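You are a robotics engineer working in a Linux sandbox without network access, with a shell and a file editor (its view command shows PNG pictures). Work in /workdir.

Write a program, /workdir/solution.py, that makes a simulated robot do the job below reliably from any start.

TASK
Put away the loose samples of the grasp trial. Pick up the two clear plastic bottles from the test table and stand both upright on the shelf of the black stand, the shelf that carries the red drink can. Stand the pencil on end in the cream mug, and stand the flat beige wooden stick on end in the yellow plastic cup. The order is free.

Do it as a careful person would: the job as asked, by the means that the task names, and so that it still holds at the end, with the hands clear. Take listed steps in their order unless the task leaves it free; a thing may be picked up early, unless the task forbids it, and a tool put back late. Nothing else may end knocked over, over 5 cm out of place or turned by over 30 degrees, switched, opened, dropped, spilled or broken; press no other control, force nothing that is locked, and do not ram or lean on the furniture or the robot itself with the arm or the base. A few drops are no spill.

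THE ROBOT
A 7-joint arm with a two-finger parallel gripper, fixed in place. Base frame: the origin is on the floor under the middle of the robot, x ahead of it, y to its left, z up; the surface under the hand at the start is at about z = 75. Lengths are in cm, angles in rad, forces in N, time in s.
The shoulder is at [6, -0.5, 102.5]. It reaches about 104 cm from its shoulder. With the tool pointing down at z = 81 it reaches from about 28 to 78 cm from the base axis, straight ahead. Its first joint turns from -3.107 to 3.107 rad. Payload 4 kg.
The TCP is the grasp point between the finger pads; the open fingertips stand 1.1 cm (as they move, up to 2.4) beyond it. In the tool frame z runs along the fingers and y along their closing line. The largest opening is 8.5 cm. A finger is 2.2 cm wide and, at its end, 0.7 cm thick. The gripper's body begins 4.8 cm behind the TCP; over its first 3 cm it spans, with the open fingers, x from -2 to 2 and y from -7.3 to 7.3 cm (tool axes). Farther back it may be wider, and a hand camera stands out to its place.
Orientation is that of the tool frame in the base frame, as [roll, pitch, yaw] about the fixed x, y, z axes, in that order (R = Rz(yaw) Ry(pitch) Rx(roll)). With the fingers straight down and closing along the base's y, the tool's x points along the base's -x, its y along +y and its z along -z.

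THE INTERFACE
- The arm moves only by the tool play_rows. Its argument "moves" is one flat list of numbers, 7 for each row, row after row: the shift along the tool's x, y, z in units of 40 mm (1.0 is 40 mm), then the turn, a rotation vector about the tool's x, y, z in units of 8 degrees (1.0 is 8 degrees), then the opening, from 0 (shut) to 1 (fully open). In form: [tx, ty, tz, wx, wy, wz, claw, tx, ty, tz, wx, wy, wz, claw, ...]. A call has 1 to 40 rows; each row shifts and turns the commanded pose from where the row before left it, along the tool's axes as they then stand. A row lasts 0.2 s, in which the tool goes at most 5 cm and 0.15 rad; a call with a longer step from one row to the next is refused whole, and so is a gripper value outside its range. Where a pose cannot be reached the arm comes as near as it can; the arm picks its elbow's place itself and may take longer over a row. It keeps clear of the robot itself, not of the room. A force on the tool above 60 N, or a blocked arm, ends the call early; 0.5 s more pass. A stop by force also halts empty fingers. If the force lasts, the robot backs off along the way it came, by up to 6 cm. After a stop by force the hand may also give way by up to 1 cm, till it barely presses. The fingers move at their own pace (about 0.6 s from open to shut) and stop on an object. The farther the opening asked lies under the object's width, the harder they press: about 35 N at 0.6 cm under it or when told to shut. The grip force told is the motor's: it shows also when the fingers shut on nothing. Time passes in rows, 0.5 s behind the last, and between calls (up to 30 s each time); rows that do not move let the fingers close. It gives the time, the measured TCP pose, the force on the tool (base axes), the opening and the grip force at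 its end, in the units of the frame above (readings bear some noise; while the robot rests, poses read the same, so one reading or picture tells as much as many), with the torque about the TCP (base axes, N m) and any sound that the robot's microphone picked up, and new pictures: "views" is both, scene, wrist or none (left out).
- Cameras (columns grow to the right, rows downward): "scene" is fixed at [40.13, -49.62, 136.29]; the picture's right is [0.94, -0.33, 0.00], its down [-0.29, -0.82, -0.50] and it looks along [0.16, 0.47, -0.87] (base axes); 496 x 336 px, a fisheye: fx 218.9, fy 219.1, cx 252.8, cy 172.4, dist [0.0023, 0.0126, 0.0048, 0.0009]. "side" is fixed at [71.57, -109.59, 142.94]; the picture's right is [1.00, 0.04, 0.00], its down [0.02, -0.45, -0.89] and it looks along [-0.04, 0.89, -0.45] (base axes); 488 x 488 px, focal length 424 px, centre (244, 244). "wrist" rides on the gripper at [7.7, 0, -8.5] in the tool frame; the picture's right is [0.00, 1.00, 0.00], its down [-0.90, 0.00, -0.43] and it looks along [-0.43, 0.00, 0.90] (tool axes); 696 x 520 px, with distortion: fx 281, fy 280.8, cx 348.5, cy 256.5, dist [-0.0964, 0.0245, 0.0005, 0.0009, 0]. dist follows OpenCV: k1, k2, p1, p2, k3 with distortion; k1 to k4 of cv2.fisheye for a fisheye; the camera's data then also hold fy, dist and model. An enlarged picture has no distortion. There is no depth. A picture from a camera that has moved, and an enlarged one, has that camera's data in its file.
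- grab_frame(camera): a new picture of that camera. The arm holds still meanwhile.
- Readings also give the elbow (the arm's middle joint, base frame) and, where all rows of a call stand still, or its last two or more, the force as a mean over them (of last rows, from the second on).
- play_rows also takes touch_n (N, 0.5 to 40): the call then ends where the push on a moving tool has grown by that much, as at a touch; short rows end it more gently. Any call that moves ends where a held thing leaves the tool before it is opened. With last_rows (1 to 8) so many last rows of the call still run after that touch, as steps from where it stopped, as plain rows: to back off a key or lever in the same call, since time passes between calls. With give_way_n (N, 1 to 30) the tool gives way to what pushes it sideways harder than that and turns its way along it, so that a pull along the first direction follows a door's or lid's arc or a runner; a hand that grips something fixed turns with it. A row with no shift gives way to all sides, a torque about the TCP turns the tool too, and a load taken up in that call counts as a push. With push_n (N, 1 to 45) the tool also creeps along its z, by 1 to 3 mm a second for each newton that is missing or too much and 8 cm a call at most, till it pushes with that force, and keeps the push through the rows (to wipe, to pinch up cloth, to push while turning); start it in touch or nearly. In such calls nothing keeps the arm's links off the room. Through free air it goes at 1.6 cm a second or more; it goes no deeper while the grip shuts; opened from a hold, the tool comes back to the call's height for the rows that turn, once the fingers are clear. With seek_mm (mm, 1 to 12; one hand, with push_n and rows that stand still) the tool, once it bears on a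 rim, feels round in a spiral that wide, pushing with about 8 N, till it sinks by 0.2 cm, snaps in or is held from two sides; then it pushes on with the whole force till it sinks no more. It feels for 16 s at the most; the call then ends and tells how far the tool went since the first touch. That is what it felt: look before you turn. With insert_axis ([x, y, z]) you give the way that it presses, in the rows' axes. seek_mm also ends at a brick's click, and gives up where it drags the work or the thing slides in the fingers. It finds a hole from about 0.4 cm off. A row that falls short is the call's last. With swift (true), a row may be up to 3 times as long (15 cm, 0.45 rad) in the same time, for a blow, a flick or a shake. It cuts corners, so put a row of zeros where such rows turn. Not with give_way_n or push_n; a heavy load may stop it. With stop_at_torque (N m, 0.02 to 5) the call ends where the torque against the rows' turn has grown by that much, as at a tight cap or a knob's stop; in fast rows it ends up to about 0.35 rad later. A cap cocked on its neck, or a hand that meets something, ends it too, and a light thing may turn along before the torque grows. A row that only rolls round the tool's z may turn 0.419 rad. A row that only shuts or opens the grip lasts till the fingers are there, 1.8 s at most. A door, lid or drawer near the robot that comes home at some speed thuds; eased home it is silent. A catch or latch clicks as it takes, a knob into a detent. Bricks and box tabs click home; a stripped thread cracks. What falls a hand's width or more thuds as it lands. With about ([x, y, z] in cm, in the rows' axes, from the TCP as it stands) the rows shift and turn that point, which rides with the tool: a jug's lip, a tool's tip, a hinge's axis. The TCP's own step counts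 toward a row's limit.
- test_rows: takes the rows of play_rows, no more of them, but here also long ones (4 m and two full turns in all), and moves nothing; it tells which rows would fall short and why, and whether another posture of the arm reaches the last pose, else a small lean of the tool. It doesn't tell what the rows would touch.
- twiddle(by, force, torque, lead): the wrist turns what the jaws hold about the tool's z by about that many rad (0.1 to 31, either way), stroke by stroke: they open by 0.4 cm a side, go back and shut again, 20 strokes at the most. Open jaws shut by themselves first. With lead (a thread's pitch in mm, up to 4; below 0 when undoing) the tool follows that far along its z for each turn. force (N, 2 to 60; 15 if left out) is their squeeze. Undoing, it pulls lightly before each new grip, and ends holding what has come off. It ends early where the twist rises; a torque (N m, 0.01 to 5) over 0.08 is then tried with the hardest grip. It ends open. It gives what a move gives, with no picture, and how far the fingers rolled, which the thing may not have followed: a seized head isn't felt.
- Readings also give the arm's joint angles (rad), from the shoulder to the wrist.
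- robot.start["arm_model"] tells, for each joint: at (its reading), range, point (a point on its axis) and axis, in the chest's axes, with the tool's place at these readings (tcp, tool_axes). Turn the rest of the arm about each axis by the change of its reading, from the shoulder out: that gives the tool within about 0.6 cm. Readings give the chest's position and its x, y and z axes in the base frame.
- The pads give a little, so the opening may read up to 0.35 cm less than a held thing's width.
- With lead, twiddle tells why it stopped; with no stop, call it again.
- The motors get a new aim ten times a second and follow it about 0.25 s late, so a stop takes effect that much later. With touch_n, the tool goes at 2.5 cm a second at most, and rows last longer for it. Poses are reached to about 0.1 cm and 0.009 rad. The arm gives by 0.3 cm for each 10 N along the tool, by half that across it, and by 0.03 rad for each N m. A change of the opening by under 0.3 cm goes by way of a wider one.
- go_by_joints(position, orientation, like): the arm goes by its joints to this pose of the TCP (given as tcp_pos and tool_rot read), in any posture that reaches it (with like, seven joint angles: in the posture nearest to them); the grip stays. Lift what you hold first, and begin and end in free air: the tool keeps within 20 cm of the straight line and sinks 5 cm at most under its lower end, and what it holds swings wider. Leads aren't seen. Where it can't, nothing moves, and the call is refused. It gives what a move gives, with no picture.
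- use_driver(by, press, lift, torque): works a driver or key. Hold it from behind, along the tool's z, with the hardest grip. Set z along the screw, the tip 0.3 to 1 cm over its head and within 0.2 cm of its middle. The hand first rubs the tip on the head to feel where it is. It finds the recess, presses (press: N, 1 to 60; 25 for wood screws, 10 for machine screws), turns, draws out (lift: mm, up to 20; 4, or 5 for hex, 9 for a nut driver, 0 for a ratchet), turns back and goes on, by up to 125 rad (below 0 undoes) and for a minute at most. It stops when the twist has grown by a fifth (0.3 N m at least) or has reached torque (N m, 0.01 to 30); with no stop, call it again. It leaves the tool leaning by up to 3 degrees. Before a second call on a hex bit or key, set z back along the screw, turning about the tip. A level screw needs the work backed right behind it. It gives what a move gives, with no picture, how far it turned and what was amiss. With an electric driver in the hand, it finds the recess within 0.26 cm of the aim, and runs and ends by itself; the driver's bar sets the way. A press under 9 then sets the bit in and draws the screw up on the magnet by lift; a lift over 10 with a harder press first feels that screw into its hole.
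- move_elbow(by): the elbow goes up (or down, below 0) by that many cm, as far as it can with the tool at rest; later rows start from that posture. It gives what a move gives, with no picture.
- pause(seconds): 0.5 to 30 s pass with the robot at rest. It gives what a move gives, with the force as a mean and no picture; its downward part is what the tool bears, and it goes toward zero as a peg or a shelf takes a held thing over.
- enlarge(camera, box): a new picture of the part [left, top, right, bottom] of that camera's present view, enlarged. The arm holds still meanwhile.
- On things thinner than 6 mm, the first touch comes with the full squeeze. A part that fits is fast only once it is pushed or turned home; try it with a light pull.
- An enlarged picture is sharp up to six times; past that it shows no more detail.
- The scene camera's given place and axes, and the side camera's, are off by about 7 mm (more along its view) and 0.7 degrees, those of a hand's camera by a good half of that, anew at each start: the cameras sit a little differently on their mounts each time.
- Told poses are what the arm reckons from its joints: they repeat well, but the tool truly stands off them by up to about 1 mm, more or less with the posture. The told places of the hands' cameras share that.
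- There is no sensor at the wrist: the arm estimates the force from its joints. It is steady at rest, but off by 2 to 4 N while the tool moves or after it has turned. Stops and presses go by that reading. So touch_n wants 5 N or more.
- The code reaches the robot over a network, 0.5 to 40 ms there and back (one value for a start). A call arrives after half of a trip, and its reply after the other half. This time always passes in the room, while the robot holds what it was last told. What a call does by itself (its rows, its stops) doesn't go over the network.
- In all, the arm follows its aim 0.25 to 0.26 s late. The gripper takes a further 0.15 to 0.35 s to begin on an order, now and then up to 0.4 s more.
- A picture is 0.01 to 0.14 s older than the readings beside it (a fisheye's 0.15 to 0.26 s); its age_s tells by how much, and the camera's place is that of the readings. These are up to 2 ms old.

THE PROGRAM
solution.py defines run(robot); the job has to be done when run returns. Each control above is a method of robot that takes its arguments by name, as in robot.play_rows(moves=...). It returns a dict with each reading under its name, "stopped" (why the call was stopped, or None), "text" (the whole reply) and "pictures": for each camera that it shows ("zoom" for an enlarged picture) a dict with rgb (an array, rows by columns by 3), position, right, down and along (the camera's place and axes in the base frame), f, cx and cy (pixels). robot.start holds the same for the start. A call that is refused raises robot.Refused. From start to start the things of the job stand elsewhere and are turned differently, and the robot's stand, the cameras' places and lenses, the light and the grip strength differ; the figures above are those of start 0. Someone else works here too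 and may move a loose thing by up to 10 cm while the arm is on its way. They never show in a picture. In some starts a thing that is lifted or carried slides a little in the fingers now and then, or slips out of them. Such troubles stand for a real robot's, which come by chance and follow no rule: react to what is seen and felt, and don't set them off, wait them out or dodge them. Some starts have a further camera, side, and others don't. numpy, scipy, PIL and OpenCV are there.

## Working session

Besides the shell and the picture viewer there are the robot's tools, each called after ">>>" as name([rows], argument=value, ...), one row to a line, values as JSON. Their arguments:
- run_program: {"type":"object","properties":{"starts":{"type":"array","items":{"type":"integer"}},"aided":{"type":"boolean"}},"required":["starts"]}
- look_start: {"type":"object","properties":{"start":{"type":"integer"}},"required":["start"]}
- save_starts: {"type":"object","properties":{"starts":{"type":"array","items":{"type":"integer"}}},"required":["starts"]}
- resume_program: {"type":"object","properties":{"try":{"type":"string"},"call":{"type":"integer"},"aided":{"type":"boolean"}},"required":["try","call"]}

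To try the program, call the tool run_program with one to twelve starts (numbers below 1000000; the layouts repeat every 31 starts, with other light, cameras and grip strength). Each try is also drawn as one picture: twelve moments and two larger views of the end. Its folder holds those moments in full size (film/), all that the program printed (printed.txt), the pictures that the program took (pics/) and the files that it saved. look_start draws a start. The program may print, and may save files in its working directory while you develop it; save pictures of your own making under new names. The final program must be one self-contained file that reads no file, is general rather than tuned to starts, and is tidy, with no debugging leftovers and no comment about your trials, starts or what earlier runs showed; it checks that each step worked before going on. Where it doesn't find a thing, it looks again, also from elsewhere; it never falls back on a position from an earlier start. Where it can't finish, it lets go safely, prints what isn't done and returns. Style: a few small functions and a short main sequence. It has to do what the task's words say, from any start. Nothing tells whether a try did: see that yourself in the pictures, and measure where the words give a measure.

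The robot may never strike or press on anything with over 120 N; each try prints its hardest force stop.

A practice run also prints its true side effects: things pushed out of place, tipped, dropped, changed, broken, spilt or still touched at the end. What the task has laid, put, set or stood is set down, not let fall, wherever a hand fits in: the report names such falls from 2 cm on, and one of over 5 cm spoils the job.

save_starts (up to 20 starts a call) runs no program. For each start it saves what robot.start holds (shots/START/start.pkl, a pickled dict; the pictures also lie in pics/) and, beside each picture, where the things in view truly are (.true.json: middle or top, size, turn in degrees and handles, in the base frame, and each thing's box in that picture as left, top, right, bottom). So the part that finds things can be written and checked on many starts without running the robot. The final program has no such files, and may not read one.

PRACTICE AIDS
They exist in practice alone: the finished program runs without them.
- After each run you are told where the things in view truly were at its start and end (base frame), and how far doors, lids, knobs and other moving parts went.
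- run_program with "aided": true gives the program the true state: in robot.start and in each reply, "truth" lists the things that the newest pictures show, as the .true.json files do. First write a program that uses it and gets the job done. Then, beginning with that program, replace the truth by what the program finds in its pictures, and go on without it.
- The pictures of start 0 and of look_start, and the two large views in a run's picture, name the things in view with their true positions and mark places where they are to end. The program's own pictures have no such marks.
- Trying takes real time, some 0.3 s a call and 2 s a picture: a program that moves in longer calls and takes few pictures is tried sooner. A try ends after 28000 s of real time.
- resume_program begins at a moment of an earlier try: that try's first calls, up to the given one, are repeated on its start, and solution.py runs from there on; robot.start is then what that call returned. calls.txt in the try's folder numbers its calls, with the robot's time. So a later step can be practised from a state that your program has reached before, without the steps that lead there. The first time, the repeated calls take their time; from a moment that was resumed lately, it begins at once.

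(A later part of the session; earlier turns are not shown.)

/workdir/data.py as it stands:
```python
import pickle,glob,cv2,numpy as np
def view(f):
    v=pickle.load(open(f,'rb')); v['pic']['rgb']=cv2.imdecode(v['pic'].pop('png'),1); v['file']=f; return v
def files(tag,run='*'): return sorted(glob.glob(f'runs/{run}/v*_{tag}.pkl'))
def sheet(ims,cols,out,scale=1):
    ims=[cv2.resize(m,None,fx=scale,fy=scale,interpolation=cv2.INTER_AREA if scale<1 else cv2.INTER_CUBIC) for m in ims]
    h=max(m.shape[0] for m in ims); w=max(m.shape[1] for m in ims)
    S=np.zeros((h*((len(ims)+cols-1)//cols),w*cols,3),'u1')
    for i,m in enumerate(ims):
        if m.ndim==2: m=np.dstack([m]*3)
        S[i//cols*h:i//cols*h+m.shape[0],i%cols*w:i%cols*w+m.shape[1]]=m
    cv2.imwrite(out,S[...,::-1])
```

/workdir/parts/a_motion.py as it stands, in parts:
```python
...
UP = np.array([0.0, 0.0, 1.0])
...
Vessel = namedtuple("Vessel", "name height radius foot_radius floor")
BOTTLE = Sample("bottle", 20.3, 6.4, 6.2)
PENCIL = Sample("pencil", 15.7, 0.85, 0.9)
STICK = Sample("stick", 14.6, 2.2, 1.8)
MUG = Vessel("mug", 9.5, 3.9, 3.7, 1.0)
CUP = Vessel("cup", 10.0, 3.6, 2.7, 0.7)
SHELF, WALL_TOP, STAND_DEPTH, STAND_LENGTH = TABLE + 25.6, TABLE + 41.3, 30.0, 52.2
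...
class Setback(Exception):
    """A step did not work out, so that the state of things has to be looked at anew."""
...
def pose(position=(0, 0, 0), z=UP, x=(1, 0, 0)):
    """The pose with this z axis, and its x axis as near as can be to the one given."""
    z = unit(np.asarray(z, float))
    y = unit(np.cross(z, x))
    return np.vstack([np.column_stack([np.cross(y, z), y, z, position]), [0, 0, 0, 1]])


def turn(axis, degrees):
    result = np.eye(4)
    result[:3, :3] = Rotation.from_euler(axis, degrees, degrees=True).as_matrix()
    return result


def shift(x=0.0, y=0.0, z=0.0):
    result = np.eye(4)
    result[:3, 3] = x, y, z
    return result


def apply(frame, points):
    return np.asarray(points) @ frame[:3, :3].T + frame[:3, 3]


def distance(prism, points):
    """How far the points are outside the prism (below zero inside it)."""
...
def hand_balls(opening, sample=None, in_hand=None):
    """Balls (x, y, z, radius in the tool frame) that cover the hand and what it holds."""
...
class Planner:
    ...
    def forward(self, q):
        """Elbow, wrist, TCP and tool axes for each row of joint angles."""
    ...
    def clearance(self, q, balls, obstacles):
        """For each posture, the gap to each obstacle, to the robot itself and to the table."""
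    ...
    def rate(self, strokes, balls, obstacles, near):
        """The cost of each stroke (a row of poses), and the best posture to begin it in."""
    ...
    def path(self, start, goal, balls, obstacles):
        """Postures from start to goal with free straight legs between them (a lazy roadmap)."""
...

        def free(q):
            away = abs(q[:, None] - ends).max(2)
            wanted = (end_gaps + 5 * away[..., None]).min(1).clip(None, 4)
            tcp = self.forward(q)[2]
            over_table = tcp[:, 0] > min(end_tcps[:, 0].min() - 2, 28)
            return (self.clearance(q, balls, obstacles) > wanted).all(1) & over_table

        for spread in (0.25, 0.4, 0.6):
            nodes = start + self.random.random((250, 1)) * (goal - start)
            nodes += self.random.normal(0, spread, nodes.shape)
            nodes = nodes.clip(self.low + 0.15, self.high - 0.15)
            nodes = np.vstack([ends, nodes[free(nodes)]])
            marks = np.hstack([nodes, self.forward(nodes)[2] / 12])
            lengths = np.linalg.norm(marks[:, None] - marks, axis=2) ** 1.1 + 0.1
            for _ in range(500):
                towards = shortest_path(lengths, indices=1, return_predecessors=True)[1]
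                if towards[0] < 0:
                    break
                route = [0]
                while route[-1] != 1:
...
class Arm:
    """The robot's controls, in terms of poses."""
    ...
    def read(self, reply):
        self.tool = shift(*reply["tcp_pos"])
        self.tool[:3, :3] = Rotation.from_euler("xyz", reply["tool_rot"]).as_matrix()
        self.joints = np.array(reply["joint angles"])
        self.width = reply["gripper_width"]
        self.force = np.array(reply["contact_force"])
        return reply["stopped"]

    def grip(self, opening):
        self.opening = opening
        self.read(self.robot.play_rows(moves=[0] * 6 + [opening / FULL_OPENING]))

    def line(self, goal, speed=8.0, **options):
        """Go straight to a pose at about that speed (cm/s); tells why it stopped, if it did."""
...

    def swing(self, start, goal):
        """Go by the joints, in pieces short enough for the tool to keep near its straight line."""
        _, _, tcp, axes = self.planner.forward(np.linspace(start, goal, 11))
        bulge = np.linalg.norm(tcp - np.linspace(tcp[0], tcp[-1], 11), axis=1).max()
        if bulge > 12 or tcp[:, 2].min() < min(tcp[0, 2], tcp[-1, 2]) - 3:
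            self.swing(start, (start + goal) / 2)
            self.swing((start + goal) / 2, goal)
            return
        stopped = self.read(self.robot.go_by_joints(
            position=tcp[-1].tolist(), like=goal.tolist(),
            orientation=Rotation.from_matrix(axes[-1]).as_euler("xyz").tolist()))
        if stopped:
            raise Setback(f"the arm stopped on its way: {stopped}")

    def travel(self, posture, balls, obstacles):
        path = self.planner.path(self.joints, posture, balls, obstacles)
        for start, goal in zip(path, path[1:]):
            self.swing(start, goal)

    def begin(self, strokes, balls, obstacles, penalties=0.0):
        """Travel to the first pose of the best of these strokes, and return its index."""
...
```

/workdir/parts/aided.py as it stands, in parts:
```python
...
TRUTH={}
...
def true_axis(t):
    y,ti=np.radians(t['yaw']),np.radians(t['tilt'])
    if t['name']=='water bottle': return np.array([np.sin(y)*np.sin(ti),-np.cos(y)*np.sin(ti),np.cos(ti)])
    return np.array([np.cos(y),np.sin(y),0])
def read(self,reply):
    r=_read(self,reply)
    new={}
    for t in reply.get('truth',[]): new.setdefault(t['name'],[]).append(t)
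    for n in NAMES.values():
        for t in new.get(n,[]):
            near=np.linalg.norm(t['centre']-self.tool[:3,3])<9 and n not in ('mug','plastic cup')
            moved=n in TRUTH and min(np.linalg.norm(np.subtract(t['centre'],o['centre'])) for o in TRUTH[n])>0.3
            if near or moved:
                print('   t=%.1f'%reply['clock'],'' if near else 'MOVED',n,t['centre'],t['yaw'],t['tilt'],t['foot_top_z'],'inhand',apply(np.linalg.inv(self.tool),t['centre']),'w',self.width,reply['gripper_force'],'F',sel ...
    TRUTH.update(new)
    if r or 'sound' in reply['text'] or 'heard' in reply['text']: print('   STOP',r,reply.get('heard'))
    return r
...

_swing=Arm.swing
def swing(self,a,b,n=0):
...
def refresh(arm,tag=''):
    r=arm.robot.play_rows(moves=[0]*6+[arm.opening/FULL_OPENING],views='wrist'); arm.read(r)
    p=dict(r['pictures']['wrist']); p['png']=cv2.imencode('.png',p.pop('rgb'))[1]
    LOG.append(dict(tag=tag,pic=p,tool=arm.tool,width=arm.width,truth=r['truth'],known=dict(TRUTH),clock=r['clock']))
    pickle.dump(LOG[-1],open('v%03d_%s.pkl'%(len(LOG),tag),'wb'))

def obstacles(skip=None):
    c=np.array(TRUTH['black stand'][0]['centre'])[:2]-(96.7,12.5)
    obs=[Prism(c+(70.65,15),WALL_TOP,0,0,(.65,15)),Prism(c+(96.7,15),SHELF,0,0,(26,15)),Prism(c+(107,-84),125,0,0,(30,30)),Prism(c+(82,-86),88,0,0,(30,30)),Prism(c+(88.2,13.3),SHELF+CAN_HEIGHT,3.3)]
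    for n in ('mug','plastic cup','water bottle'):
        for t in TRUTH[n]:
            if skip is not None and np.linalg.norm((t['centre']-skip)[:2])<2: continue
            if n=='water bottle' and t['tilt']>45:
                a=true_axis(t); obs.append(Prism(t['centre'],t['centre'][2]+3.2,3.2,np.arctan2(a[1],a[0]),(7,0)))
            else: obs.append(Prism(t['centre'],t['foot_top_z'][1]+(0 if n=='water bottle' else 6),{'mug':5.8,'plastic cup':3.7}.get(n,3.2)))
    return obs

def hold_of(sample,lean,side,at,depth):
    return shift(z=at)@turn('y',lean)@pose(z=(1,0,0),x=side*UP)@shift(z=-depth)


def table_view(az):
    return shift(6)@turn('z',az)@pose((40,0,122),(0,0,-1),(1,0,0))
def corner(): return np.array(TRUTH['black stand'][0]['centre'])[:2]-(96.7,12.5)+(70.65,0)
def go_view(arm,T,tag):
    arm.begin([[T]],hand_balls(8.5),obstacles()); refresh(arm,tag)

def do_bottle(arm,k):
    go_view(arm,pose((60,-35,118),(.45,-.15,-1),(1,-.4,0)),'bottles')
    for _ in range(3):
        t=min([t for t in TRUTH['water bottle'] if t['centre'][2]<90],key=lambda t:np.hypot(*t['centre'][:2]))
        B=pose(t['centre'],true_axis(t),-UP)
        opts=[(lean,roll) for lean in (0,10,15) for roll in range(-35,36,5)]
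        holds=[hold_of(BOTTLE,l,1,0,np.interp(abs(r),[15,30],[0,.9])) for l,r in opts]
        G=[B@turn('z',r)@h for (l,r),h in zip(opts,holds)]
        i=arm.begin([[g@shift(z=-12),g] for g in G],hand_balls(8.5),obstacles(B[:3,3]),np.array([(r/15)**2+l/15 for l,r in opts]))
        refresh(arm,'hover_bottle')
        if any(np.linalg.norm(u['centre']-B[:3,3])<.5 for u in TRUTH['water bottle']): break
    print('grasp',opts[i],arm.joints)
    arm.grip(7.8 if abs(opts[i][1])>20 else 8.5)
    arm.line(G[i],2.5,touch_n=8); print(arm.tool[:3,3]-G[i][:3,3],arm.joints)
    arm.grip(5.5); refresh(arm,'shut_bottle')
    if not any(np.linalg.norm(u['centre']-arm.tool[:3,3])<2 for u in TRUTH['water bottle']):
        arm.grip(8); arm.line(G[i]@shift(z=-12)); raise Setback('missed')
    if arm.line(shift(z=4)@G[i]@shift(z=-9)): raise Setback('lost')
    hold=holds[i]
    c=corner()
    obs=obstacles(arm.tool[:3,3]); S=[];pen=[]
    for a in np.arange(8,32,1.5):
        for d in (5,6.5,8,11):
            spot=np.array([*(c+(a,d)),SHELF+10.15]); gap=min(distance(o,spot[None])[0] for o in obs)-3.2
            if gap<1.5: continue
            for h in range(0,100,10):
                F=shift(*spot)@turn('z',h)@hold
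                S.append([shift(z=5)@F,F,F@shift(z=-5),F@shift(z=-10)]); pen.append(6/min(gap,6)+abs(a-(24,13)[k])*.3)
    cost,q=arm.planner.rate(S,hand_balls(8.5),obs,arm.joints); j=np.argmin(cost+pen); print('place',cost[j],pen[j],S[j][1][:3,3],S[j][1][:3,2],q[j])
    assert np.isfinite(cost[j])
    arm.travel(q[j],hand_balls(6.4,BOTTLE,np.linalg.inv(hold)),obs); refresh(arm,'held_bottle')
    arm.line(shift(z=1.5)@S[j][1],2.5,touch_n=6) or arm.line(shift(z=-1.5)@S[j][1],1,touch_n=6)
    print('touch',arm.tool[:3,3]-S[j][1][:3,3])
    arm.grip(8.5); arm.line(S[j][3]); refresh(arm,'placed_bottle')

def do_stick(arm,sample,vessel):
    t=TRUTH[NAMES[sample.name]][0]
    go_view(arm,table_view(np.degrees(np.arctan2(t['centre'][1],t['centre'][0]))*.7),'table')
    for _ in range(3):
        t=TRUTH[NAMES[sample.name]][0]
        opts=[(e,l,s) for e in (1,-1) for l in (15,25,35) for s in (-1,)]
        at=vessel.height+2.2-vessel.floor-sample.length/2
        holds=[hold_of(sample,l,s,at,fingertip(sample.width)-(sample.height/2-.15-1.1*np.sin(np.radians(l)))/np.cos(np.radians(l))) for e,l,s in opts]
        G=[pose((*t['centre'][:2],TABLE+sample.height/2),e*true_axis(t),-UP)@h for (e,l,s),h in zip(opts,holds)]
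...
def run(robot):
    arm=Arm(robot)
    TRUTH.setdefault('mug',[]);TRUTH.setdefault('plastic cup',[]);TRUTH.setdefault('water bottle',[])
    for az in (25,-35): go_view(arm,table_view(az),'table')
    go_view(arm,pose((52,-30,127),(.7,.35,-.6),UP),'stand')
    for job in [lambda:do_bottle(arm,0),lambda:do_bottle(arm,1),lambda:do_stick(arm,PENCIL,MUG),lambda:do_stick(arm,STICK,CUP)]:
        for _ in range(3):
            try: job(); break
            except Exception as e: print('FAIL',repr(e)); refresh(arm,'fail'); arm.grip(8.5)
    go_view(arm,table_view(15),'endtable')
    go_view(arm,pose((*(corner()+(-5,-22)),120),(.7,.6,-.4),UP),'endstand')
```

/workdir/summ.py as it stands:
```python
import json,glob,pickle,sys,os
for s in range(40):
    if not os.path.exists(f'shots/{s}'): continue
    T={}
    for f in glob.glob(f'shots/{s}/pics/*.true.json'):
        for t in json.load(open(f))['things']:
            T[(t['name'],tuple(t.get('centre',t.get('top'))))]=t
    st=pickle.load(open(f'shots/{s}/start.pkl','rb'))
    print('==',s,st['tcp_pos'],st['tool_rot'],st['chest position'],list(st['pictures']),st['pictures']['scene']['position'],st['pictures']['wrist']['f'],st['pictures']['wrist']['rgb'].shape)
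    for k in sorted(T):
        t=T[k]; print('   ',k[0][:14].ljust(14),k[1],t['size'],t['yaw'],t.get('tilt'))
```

View /workdir/pics/s.png

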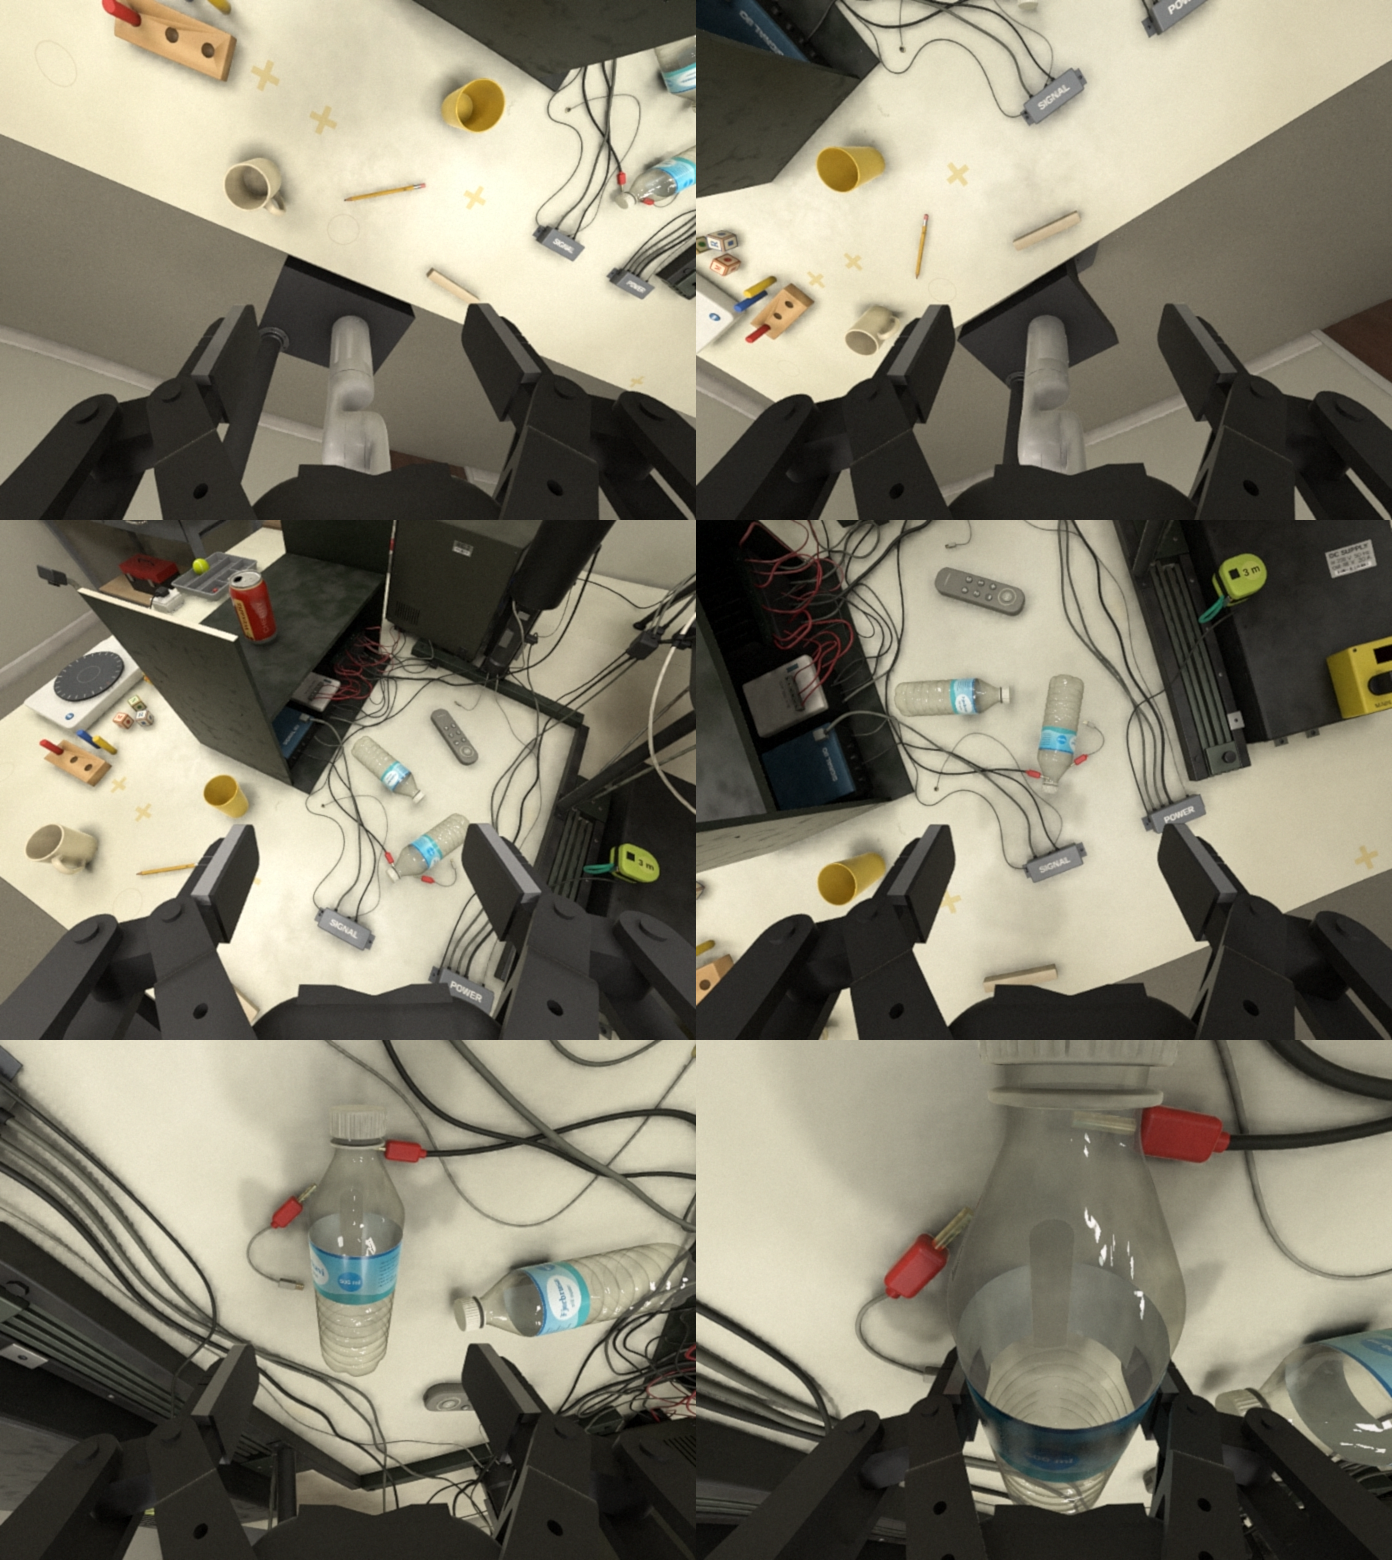

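```bash
cd /workdir && grep -c STOP runs/008*/printed.txt; grep -B1 -A2 "left the tool" runs/008*/printed.txt | cut -c1-230 | head -40; cat t_place.py; python3 summ.py | head -5 | cut -c1-300
```

```text
runs/008_start1/printed.txt:4
runs/008_start10/printed.txt:4
runs/008_start16/printed.txt:4
runs/008_start2/printed.txt:2
runs/008_start3/printed.txt:5
runs/008_start4/printed.txt:4
runs/008_start5/printed.txt:4
runs/008_start6/printed.txt:3
runs/008_start2/printed.txt-   t=74.9 MOVED wooden spacer [39.8, -55.5, 75.9] -125.0 0 [75.0, 76.8] inhand [-0.83 -0.08 12.61] w 0.0 28.1 F [0.6 1.  0.5]
runs/008_start2/printed.txt:   STOP stopped in row 8: the held thing left the tool; the commanded pose is now the measured one None
runs/008_start2/printed.txt-FAIL Setback('lost')
runs/008_start2/printed.txt-grasp (-1, 25, -1) [-0.73  0.86  0.04  1.17  0.46  1.09 -1.64]
--
runs/008_start3/printed.txt-   t=193.5 MOVED wooden spacer [36.2, -39.9, 75.9] -50.0 0 [75.0, 76.8] inhand [ 9.32 16.63 11.46] w 0.0 24.0 F [ 2.1  0.  -1.3]
runs/008_start3/printed.txt:   STOP the held thing left the tool; the commanded pose is now the measured one thud
runs/008_start3/printed.txt:FAIL Setback('the arm stopped on its way: the held thing left the tool; the commanded pose is now the measured one')
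runs/008_start3/printed.txt-grasp (-1, 15, -1) [-0.22  0.57  1.03  2.04 -0.9   0.71  0.92]
runs/008_start3/printed.txt-   t=211.2 MOVED wooden spacer [30.0, -45.2, 75.9] -50.0 0 [75.0, 76.8] inhand [3.74 8.07 4.33] w 4.74 0.1 F [-1.   0.5 -0.1]
exec(open('parts/a_motion.py').read())
import pickle,time
np.set_printoptions(precision=1,suppress=True,linewidth=200)
st=pickle.load(open('shots/0/start.pkl','rb'))
P=Planner(st)
def hold_of(lean,side,at,depth):
    return shift(z=at)@turn('y',lean)@pose(z=(1,0,0),x=side*UP)@shift(z=-depth)
A=np.arange(8,32,1.5)
print(A)
for off in [(0,0),(0,-20),(5,-5)]:
  c=np.array(off,float)
  obs=[Prism(c+(70.65,15),WALL_TOP,0,0,(.65,15)),Prism(c+(96.7,15),SHELF,0,0,(26,15)),Prism(c+(107,-84),125,0,0,(30,30)),Prism(c+(88,13.1),SHELF+CAN_HEIGHT,3.3)]
  for lean,at in ((0,9.1),(10,9.1),(20,9.1),(35,9.1)):
    hold=hold_of(lean,-1,at,.6)
    for d in (6,):
      row=[];hs=[]
      for a in A:
        S=[]
        H=range(-10,100,5)
        for h in H:
            F=shift(*(c+(70.65+a,d)),SHELF+10.15)@turn('z',h)@hold
            S.append([shift(z=3.5)@F,F,F@shift(z=-4),F@shift(z=-8)])
        cost,q=P.rate(S,hand_balls(7.6 if at<5 else 5),obs,np.array([-.4,1.1,0,.5,-1,1,1.4]))
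        row.append(cost.min());hs.append(H[cost.argmin()])
      print(off,lean,at,' '.join('%4.1f/%-2d'%(r,h) if r<99 else '   -   ' for r,h in zip(row,hs)))
PH=(-20,-10,0,10,15,20,25,30,35,40); print(PH)
for c,yaw in [((69.4,-34.9),149),((69.4,-54.9),149),((83.1,-19.7),-111),((83.1,-39.7),-111),((88.1,-24.7),-111)]:
    B=pose((*c,78.1),(np.cos(np.radians(yaw)),np.sin(np.radians(yaw)),0),-UP)
    for th in (-10,0,10,20,35):
        row=[]
        for ph in PH:
            G=B@turn('z',ph)@hold_of(th,-1,9.1,1.2)
            cost,q=P.rate([[G@shift(z=-10),G]],hand_balls(5),[],np.zeros(7))
            row.append(cost[0])
        print(c,th,np.array(row))
== 0 [31.93, -19.89, 120.53] [3.141, 0.0, 3.141] [-0.01, 0.01, 102.47] ['scene', 'wrist', 'side'] [ 40.13 -49.62 136.29] 281.0 (520, 696, 3)
    black stand    (96.7, 12.5, 95.7) [35.0, 53.5, 41.3] -90.0 0
    black stand sh (96.8, 14.8, 100.6) [27.0, 48.0] -90.0 None
    mug            (60.8, 30.3, 79.7) [11.6, 7.8, 9.5] -168.0 0
    pencil         (26.2, 11.1, 75.5) [15.7, 0.9, 0.9] -144.0 0Traceback (most recent call last):
  File "/workdir/summ.py", line 9, in <module>
    print('==',s,st['tcp_pos'],st['tool_rot'],st['chest position'],list(st['pictures']),st['pictures']['scene']['position'],st['pictures']['wrist']['f'],st['pictures']['wrist']['rgb'].shape)
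    ~~~~~^^^^^^^^^^^^^^^^^^^^^^^^^^^^^^^^^^^^^^^^^^^^^^^^^^^^^^^^^^^^^^^^^^^^^^^^^^^^^^^^^^^^^^^^^^^^^^^^^^^^^^^^^^^^^^^^^^^^^^^^^^^^^^^^^^^^^^^^^^^^^^^^^^^^^^^^^^^^^^^^^^^^^^^^^^^^^^^^^^^^^
BrokenPipeError: [Errno 32] Broken pipe
```

```bash
cd /workdir && cp parts/aided.py parts/aided_old.py && python3 - <<'E'
s=open('parts/a_motion.py').read()
s=s.replace('MUG = Vessel("mug", 9.5, 3.9, 3.7, 1.0)','MUG = Vessel("mug", 9.5, 3.9, 3.7, 0.7)').replace('CUP = Vessel("cup", 10.0, 3.6, 2.7, 0.7)','CUP = Vessel("cup", 10.0, 3.6, 2.7, 0.4)')
old=s[s.index("        def free(q):"):s.index("            nodes = start + self.random")]
new='''        chord = np.linspace(*end_tcps, 20)

        def free(q):
            away = abs(q[:, None] - ends).max(2)
            wanted = (end_gaps + 5 * away[..., None]).min(1).clip(None, 4)
            tcp = self.forward(q)[2]
            on_course = np.linalg.norm(tcp[:, None] - chord, axis=2).min(1) < leeway
            over_table = tcp[:, 0] > min(end_tcps[:, 0].min() - 2, 28)
            return (self.clearance(q, balls, obstacles) > wanted).all(1) & on_course & over_table

        for spread, leeway in ((0.2, 14), (0.3, 20), (0.4, 30), (0.6, 100)):
'''
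s=s.replace(old,new)
s=s.replace("self.random.random((250, 1))","self.random.random((1500, 1))").replace("nodes[free(nodes)]])","nodes[free(nodes)][:200]])")
old=s[s.index("    def swing("):s.index("    def travel(")]
new='''    def swing(self, goal):
        """Go by the joints, in pieces short enough for the tool to keep near its straight line."""
        _, _, tcp, axes = self.planner.forward(np.linspace(self.joints, goal, 11))
        bulge = np.linalg.norm(tcp - np.linspace(tcp[0], tcp[-1], 11), axis=1).max()
        if bulge < 12 and tcp[:, 2].min() > min(tcp[0, 2], tcp[-1, 2]) - 3:
            try:
                stopped = self.read(self.robot.go_by_joints(
                    position=tcp[-1].tolist(), like=goal.tolist(),
                    orientation=Rotation.from_matrix(axes[-1]).as_euler("xyz").tolist()))
            except self.robot.Refused as refusal:
                if abs(goal - self.joints).max() < 0.1:
                    raise Setback(f"a move was refused: {refusal}")
            else:
                if stopped:
                    raise Setback(f"the arm stopped on its way: {stopped}")
                return
        self.swing((self.joints + goal) / 2)
        self.swing(goal)

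'''
s=s.replace(old,new)
s=s.replace('''        path = self.planner.path(self.joints, posture, balls, obstacles)
        for start, goal in zip(path, path[1:]):
            self.swing(start, goal)
''','''        for goal in self.planner.path(self.joints, posture, balls, obstacles)[1:]:
            self.swing(goal)
''')
open('parts/a_motion.py','w').write(s)

s=open('parts/aided_old.py').read()
s=s[:s.index('_swing=Arm.swing')]+'''import warnings; warnings.simplefilter('ignore')
_swing=Arm.swing
def swing(self,b):
    _swing(self,b)
    if abs(self.joints-b).max()>.15: print('JOINTS OFF',self.joints,b)
Arm.swing=swing
'''+s[s.index('import pickle'):]
s="\nimport builtins\n_log=open('log.txt','w')\ndef print(*a): builtins.print(*a,file=_log,flush=True)\n"+s
old=s[s.index('def do_bottle'):s.index('def do_stick')]
new='''def do_bottle(arm,k):
    go_view(arm,pose((60,-35,118),(.45,-.15,-1),(1,-.4,0)),'bottles')
    for _ in range(3):
        t=min([t for t in TRUTH['water bottle'] if t['centre'][2]<90],key=lambda t:np.hypot(*t['centre'][:2]))
        B=pose(t['centre'],true_axis(t),-UP)
        opts=[(lean,roll) for lean in (-4,3,10,18) for roll in range(-40,41,5)]
        holds=[hold_of(BOTTLE,l,-1,9.4,.9) for l,r in opts]
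        G=[B@turn('z',r)@h for (l,r),h in zip(opts,holds)]
        i=arm.begin([[g@shift(z=-11),g] for g in G],hand_balls(8.5),obstacles(B[:3,3]),np.array([(r/20)**2+abs(l-8)/15 for l,r in opts]))
        refresh(arm,'hover_bottle')
        if any(np.linalg.norm(u['centre']-B[:3,3])<.5 for u in TRUTH['water bottle']): break
    print('grasp',opts[i],arm.joints)
    arm.grip(4.8)
    arm.line(G[i],2.5,touch_n=8); print(arm.tool[:3,3]-G[i][:3,3],arm.joints); refresh(arm,'down_bottle')
    if not any(np.linalg.norm(u['centre']-B[:3,3])<.7 for u in TRUTH['water bottle']):
        arm.line(G[i]@shift(z=-12)); raise Setback('missed')
    arm.grip(0); refresh(arm,'shut_bottle')
    if arm.line(shift(z=4)@G[i]@shift(z=-9)): raise Setback('lost')
    hold=holds[i]
    c=corner()
    refresh(arm,'lifted_bottle')
    obs=obstacles(apply(arm.tool@np.linalg.inv(hold),[0,0,0])); S=[];pen=[]
    for a in np.arange(8,32,1.5):
        for d in (5,6.5,8,11):
            spot=np.array([*(c+(a,d)),SHELF+10.15]); gap=min(distance(o,spot[None])[0] for o in obs)-3.2
            if gap<1.5: continue
            for h in range(-10,100,10):
                F=shift(*spot)@turn('z',h)@hold
                S.append([shift(z=5)@F,F,F@shift(z=-5),F@shift(z=-8)]); pen.append(6/min(gap,6)+abs(a-(25,11)[k])*.3)
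    cost,q=arm.planner.rate(S,hand_balls(6),obs,arm.joints); j=np.argmin(cost+pen); print('place',cost[j],pen[j],S[j][1][:3,3],S[j][1][:3,2],q[j])
    assert np.isfinite(cost[j])
    arm.travel(q[j],hand_balls(3,BOTTLE,np.linalg.inv(hold)),obs); refresh(arm,'held_bottle')
    arm.line(shift(z=1.5)@S[j][1],2.5,touch_n=6) or arm.line(shift(z=-1.5)@S[j][1],1,touch_n=6)
    print('touch',arm.tool[:3,3]-S[j][1][:3,3]); refresh(arm,'in_bottle')
    arm.grip(6); arm.line(S[j][3]); refresh(arm,'placed_bottle'); arm.grip(8.5)

'''
s=s.replace(old,new)
s=s.replace("near=np.linalg.norm(t['centre']-self.tool[:3,3])<9","near=np.linalg.norm(t['centre']-self.tool[:3,3])<11.5")
s=s.replace("'w',self.width,","'ax',true_axis(t)@self.tool[:3,:3],'w',self.width,")
s=s.replace("if skip is not None and np.linalg.norm((t['centre']-skip)[:2])<2:","if skip is not None and np.linalg.norm((t['centre']-skip)[:2])<4:")
s=s.replace(",lambda:do_stick(arm,PENCIL,MUG),lambda:do_stick(arm,STICK,CUP)]","]")
s=s[:s.index("    go_view(arm,table_view(15),'endtable')")]+"    go_view(arm,pose((*(corner()+(0,-8)),132),(.8,.45,-.5),UP),'endstand')\n"
open('parts/aided.py','w').write(s)
E
cat parts/a_motion.py parts/aided.py > solution.py; python3 -c "import ast;ast.parse(open('solution.py').read())"
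```

```text
(no output)
```

>>> run_program(starts=[2,10,3,7], aided=true)

```text
start 2: the program ran to its end; ended at 112 s after 59 calls; force stops 0; side effects: bottle was dropped, not set down; picture: runs/009_start2/film.png
truly, at the start (base frame, cm): water bottle middle [69.4, -54.9, 78.1], turned -121.0 degrees; black stand shelf top [96.7, -5.2, 100.6], turned -90.0 degrees; water bottle middle [83.1, -39.7, 78.1], turned -21.0 degrees; pencil middle [32.7, -15.0, 75.5], turned -175.0 degrees; mug middle [40.1, -3.9, 79.7], turned -4.0 degrees; black stand middle [96.7, -7.5, 95.7], turned -90.0 degrees; wooden spacer middle [39.4, -55.8, 75.9], turned -125.0 degrees; plastic cup middle [66.3, -12.3, 80.0], turned -7.0 degrees
truly, at the end (base frame, cm): water bottle middle [99.7, -15.2, 110.7], turned 115.0 degrees; black stand shelf top [96.7, -5.2, 100.6], turned -90.0 degrees; water bottle middle [89.5, -32.4, 78.2], turned 75.0 degrees; pencil middle [32.7, -15.0, 75.5], turned -175.0 degrees; mug middle [40.1, -3.9, 79.7], turned -4.0 degrees; black stand middle [96.7, -7.5, 95.7], turned -90.0 degrees; wooden spacer middle [39.4, -55.8, 75.9], turned -125.0 degrees; plastic cup middle [66.3, -12.3, 80.0], turned -7.0 degrees; bottle cap middle [99.7, -15.2, 120.6], turned 115.0 degrees; drink can middle [88.0, -6.9, 106.7], turned -162.0 degrees

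start 10: the program ran to its end; ended at 119 s after 61 calls; force stops 0; side effects: none; picture: runs/009_start10/film.png
truly, at the start (base frame, cm): water bottle middle [74.4, -39.9, 78.1], turned -121.0 degrees; black stand shelf top [101.7, 9.8, 100.6], turned -90.0 degrees; water bottle middle [88.1, -24.7, 78.1], turned -21.0 degrees; pencil middle [27.8, 7.8, 75.5], turned 106.0 degrees; mug middle [64.4, 18.9, 79.7], turned -99.0 degrees; black stand middle [101.7, 7.5, 95.7], turned -90.0 degrees; wooden spacer middle [46.8, -12.8, 75.9], turned -104.0 degrees; plastic cup middle [61.5, 3.3, 80.0], turned 115.0 degrees
truly, at the end (base frame, cm): water bottle middle [98.5, -0.1, 110.7], turned 135.0 degrees; black stand shelf top [101.7, 9.8, 100.6], turned -90.0 degrees; water bottle middle [86.3, 0.1, 110.7], turned 71.0 degrees; pencil middle [27.8, 7.8, 75.5], turned 106.0 degrees; mug middle [64.4, 18.9, 79.7], turned -99.0 degrees; black stand middle [101.7, 7.5, 95.7], turned -90.0 degrees; wooden spacer middle [46.8, -12.8, 75.9], turned -104.0 degrees; plastic cup middle [61.5, 3.3, 80.0], turned 115.0 degrees; bottle cap middle [86.3, 0.1, 120.6], turned 71.0 degrees; bottle cap middle [98.5, -0.1, 120.6], turned 135.0 degrees; drink can middle [93.0, 8.1, 106.7], turned -162.0 degrees

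start 3: the program ran to its end; ended at 121 s after 61 calls; force stops 0; side effects: none; picture: runs/009_start3/film.png
truly, at the start (base frame, cm): water bottle middle [69.4, -34.9, 78.1], turned -121.0 degrees; black stand shelf top [96.7, 14.8, 100.6], turned -90.0 degrees; water bottle middle [83.1, -19.7, 78.1], turned -21.0 degrees; pencil middle [34.9, -5.1, 75.5], turned 151.0 degrees; mug middle [44.5, 39.0, 79.7], turned 52.0 degrees; black stand middle [96.7, 12.5, 95.7], turned -90.0 degrees; wooden spacer middle [30.1, -45.0, 75.9], turned -51.0 degrees; plastic cup middle [51.0, 9.2, 80.0], turned 119.0 degrees
truly, at the end (base frame, cm): water bottle middle [97.6, 7.5, 110.7], turned 139.0 degrees; black stand shelf top [96.7, 14.8, 100.6], turned -90.0 degrees; water bottle middle [81.6, 4.8, 110.7], turned 90.0 degrees; pencil middle [34.9, -5.1, 75.5], turned 151.0 degrees; mug middle [44.5, 39.0, 79.7], turned 52.0 degrees; black stand middle [96.7, 12.5, 95.7], turned -90.0 degrees; wooden spacer middle [30.1, -45.0, 75.9], turned -51.0 degrees; plastic cup middle [51.0, 9.2, 80.0], turned 119.0 degrees; bottle cap middle [81.6, 4.8, 120.6], turned 90.0 degrees; bottle cap middle [97.6, 7.5, 120.6], turned 139.0 degrees; drink can middle [88.0, 13.1, 106.7], turned -162.0 degrees

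start 7: the program ran to its end; ended at 123 s after 59 calls; force stops 0; side effects: none; picture: runs/009_start7/film.png
truly, at the start (base frame, cm): water bottle middle [69.4, -39.9, 78.1], turned -121.0 degrees; black stand shelf top [96.8, 9.8, 100.6], turned -90.0 degrees; water bottle middle [83.1, -24.7, 78.1], turned -21.0 degrees; pencil middle [38.9, -1.1, 75.5], turned 149.0 degrees; mug middle [53.1, 24.8, 79.7], turned -81.0 degrees; black stand middle [96.7, 7.5, 95.7], turned -90.0 degrees; wooden spacer middle [27.1, -14.1, 75.9], turned 53.0 degrees; plastic cup middle [56.6, 4.4, 80.0], turned -87.0 degrees
truly, at the end (base frame, cm): water bottle middle [96.5, -0.2, 110.7], turned 135.0 degrees; black stand shelf top [96.8, 9.8, 100.6], turned -90.0 degrees; water bottle middle [81.4, -0.2, 110.7], turned 85.0 degrees; pencil middle [38.9, -1.1, 75.5], turned 149.0 degrees; mug middle [53.1, 24.8, 79.7], turned -81.0 degrees; black stand middle [96.7, 7.5, 95.7], turned -90.0 degrees; wooden spacer middle [27.1, -14.1, 75.9], turned 53.0 degrees; plastic cup middle [56.6, 4.4, 80.0], turned -87.0 degrees; bottle cap middle [81.4, -0.2, 120.6], turned 85.0 degrees; bottle cap middle [96.5, -0.2, 120.6], turned 135.0 degrees; drink can middle [88.0, 8.1, 106.7], turned -162.0 degrees
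```

```bash
cd /workdir && cut -c1-200 runs/009_start2/log.txt | sed 's/water bottle//'; grep -h -E "JOINTS|FAIL|grasp|place" runs/009_start{10,3,7}/log.txt | cut -c1-200
```

```text
grasp (10, 0) [-0.76  1.03  0.01  0.66 -0.05  1.28  0.23]
   t=35.6   [69.4, -54.9, 78.1] -121.0 90 [74.2, 82.0] inhand [9.29 0.04 2.51] ax [-0.99  0.   -0.17] w 4.8 0.0 F [ 1.3 -0.7  0.2]
[ 0.02  0.09 -0.02] [-0.74  1.19  0.02  0.67 -0.06  1.12  0.23]
   t=37.1   [69.4, -54.9, 78.1] -121.0 90 [74.2, 82.0] inhand [9.28 0.03 2.54] ax [-0.99  0.   -0.17] w 4.8 0.0 F [ 0.9 -1.3  0.1]
   t=38.9   [69.4, -54.9, 78.2] -121.0 91 [74.2, 82.3] inhand [ 9.22 -0.06  2.52] ax [-0.99  0.   -0.16] w 3.0 43.8 F [ 0.5 -0.5  1.6]
   t=39.7   [69.4, -54.9, 78.2] -121.0 91 [74.2, 82.3] inhand [ 9.22 -0.07  2.52] ax [-0.99  0.   -0.16] w 3.0 43.2 F [ 0.4 -0.4  1.3]
   t=42.2   [68.0, -54.0, 90.8] -121.0 90 [86.9, 94.7] inhand [ 9.19 -0.07  2.55] ax [-0.99  0.   -0.17] w 3.0 43.5 F [ 1.4 -0.4  0.3]
   t=43.0   [68.0, -54.0, 90.8] -121.0 90 [86.9, 94.7] inhand [ 9.19 -0.05  2.55] ax [-0.99  0.   -0.17] w 3.0 43.5 F [ 1.7 -0.1 -0.8]
place 3.42418836499375 2.2 [ 98.78 -15.15 120.31] [ 0.97  0.17 -0.17] [-0.31  0.98  0.    0.44 -0.99  0.59 -2.15]
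   t=46.1   [74.6, -44.1, 104.2] -151.0 87 [99.8, 108.7] inhand [ 9.22 -0.11  2.55] ax [-0.99 -0.01 -0.16] w 3.0 43.7 F [ 1.6 -0.9 -0.8]
   t=51.3   [92.5, -23.3, 119.7] 139.0 39 [109.0, 130.3] inhand [ 9.15 -0.16  2.55] ax [-0.92 -0.31  0.25] w 3.0 43.7 F [ 3.4  1.5 -2.1]
   t=53.8   [99.7, -15.0, 115.8] 115.0 0 [105.6, 126.0] inhand [ 9.19 -0.07  2.54] ax [-0.98  0.   -0.17] w 3.0 44.0 F [ 5.3  1.2 -0.8]
   t=54.5   [99.7, -15.1, 115.8] 115.0 0 [105.6, 126.0] inhand [ 9.23 -0.09  2.6 ] ax [-0.98  0.   -0.17] w 3.0 44.0 F [ 5.2  0.9 -1.4]
   t=56.7   [99.7, -15.1, 112.3] 115.0 0 [102.1, 122.5] inhand [ 9.18 -0.12  2.55] ax [-0.98  0.   -0.17] w 3.0 43.6 F [ 0.1 -0.8  0. ]
   t=59.7   [99.7, -15.1, 110.8] 115.0 0 [100.6, 120.9] inhand [ 9.13 -0.09  2.59] ax [-0.99 -0.   -0.17] w 3.0 43.4 F [0.4 1.3 1.4]
   STOP stopped in row 12: the force on the tool changed by as much as was asked; the commanded pose now lies on the row's line, as far along as the tool got None
touch [-0.1  -0.03 -0.07]
   t=60.5   [99.7, -15.1, 110.8] 115.0 0 [100.6, 120.9] inhand [ 9.15 -0.12  2.51] ax [-0.99 -0.   -0.17] w 3.0 43.7 F [0.3 0.7 0.8]
   t=61.8   [99.7, -15.2, 110.7] 115.0 0 [100.6, 120.9] inhand [ 9.23 -0.22  2.52] ax [-0.99 -0.   -0.17] w 5.97 0.1 F [-0.4  0.9  0.6]
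grasp (-4, 30) [-0.63  1.05 -0.05  0.79 -0.02  0.78  1.8 ]
   t=86.3   [83.1, -39.7, 78.1] -21.0 90 [73.6, 82.6] inhand [9.37 0.09 0.18] ax [-1.   -0.01  0.07] w 4.84 0.0 F [1.3 0.1 0.3]
[ 0.02 -0.   -0.1 ] [-0.61  1.37 -0.05  0.37 -0.01  0.87  1.81]
   t=87.1   [83.1, -39.7, 78.1] -21.0 90 [73.6, 82.6] inhand [9.37 0.04 0.23] ax [-1.   -0.01  0.07] w 4.84 0.1 F [ 1.8  0.  -0.6]
   t=88.7   [83.2, -39.7, 78.2] -20.0 91 [73.6, 82.8] inhand [9.4  0.13 0.26] ax [-1.    0.    0.09] w 3.04 43.6 F [1.7 0.6 1.3]
   t=89.5   [83.2, -39.7, 78.2] -20.0 91 [73.6, 82.8] inhand [9.4  0.13 0.26] ax [-1.    0.    0.09] w 3.04 43.8 F [1.6 0.2 1.5]
   t=91.7   [79.2, -37.5, 89.8] -21.0 90 [85.2, 94.3] inhand [9.42 0.09 0.25] ax [-1.   -0.    0.07] w 3.04 44.0 F [ 1.1 -0.3 -1.5]
   t=92.4   [79.2, -37.5, 89.8] -21.0 90 [85.3, 94.4] inhand [9.4  0.05 0.27] ax [-1.   -0.    0.07] w 3.04 44.1 F [ 1.5 -0.1 -1.3]
place 4.9656397539268085 1.4730443034863476 [ 81.07 -15.69 120.09] [0.64 0.76 0.07] [-0.69  1.05 -0.29  0.55 -1.39  1.41 -1.55]
   t=96.0 MOVED  [81.3, -65.5, 78.4] -103.0 93 [73.4, 83.5] inhand [-14.32  13.88  18.23] ax [-0.62 -0.62 -0.48] w 0.0 35.3 F [ 1.7 -0.3 -0.6]
   STOP the held thing left the tool; the commanded pose is now the measured one thud, thud
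FAIL Setback('the arm stopped on its way: the held thing left the tool; the commanded pose is now the measured one')
   t=96.7 MOVED  [84.1, -55.1, 78.2] 76.0 90 [73.9, 82.4] inhand [-6.51  6.39 18.64] ax [0.59 0.61 0.53] w 0.0 34.8 F [ 1.8  0.4 -0.1]
   t=98.3 MOVED  [88.8, -35.4, 78.2] 77.0 90 [74.1, 82.3] inhand [ 7.95 -7.8  18.64] ax [0.6  0.6  0.53] w 8.46 0.0 F [ 2.   0.  -0.1]
   t=101.2 MOVED  [89.5, -32.4, 78.2] 75.0 90 [73.7, 82.6] inhand [  5.81 -15.72  34.  ] ax [0.87 0.11 0.47] w 8.46 0.1 F [ 0.1  0.3 -0.2]
FAIL Setback('no clear posture reaches there')
FAIL Setback('no clear posture reaches there')
grasp (10, 0) [-0.52  0.87  0.01  0.99 -0.01  1.1  -0.01]
place 3.7666592745074112 2.3495896287642823 [ 97.88  -0.44 120.31] [ 0.85  0.49 -0.17] [-0.24  1.07  0.    0.24 -1.09  0.87 -2.08]
grasp (3, 25) [-0.46  1.07 -0.03  0.7  -0.08  0.95  1.7 ]
place 2.996802074970875 1.4730443034863476 [ 86.07  -0.69 120.2 ] [ 0.64  0.76 -0.05] [-0.38  0.92  0.    0.68 -1.53  1.26 -1.55]
grasp (10, 0) [-0.5   0.71  0.    1.32  0.    0.93 -0.04]
place 1.4112716819728235 1.5371073277472602 [ 94.47   4.43 120.31] [ 0.75  0.63 -0.17] [-0.23  1.03  0.    0.32 -1.21  1.   -1.95]
grasp (10, 15) [-0.49  1.09 -0.04  0.58 -0.18  1.24  1.75]
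place 1.8873009590464855 1.4730443034863476 [ 81.21   4.23 120.31] [ 0.49  0.85 -0.17] [-0.35  0.88  0.    0.64 -1.39  1.41 -1.65]
grasp (10, 0) [-0.56  0.77  0.02  1.21 -0.03  0.99  0.04]
place 1.6531518438612935 1.4226466174047965 [ 95.88  -0.44 120.31] [ 0.85  0.49 -0.17] [-0.24  0.95  0.    0.51 -1.21  0.82 -1.91]
grasp (10, 20) [-0.57  1.05 -0.05  0.7  -0.22  1.09  1.86]
place 2.0201983983176914 1.4730443034863476 [ 81.21  -0.77 120.31] [ 0.49  0.85 -0.17] [-0.43  0.97  0.    0.46 -1.38  1.5  -1.73]
```

```bash
cd /workdir && sed -n 44,56p runs/009_start2/calls.txt | cut -c1-260; python3 -c "
from data import *
fs=sorted(glob.glob('runs/009_start10/v*.pkl'))
print([f[17:] for f in fs])
sheet([view(f)['pic']['rgb'] for f in fs[4:11]+fs[12:]],4,'pics/s.png',.55)
"
```

```text
44 92.4 s play_rows
45 96.0 s go_by_joints
46 96.7 s play_rows
47 98.3 s play_rows
48 101.2 s go_by_joints
49 102.8 s go_by_joints
50 103.6 s play_rows
51 104.4 s play_rows
52 105.1 s play_rows
53 105.9 s go_by_joints
54 106.7 s play_rows
55 107.5 s play_rows
56 108.2 s play_rows
['v001_table.pkl', 'v002_table.pkl', 'v003_stand.pkl', 'v004_bottles.pkl', 'v005_hover_bottle.pkl', 'v006_down_bottle.pkl', 'v007_shut_bottle.pkl', 'v008_lifted_bottle.pkl', 'v009_held_bottle.pkl', 'v010_in_bottle.pkl', 'v011_placed_bottle.pkl', 'v012_bottles.pkl', 'v013_hover_bottle.pkl', 'v014_down_bottle.pkl', 'v015_shut_bottle.pkl', 'v016_lifted_bottle.pkl', 'v017_held_bottle.pkl', 'v018_in_bottle.pkl', 'v019_placed_bottle.pkl', 'v020_endstand.pkl']
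```

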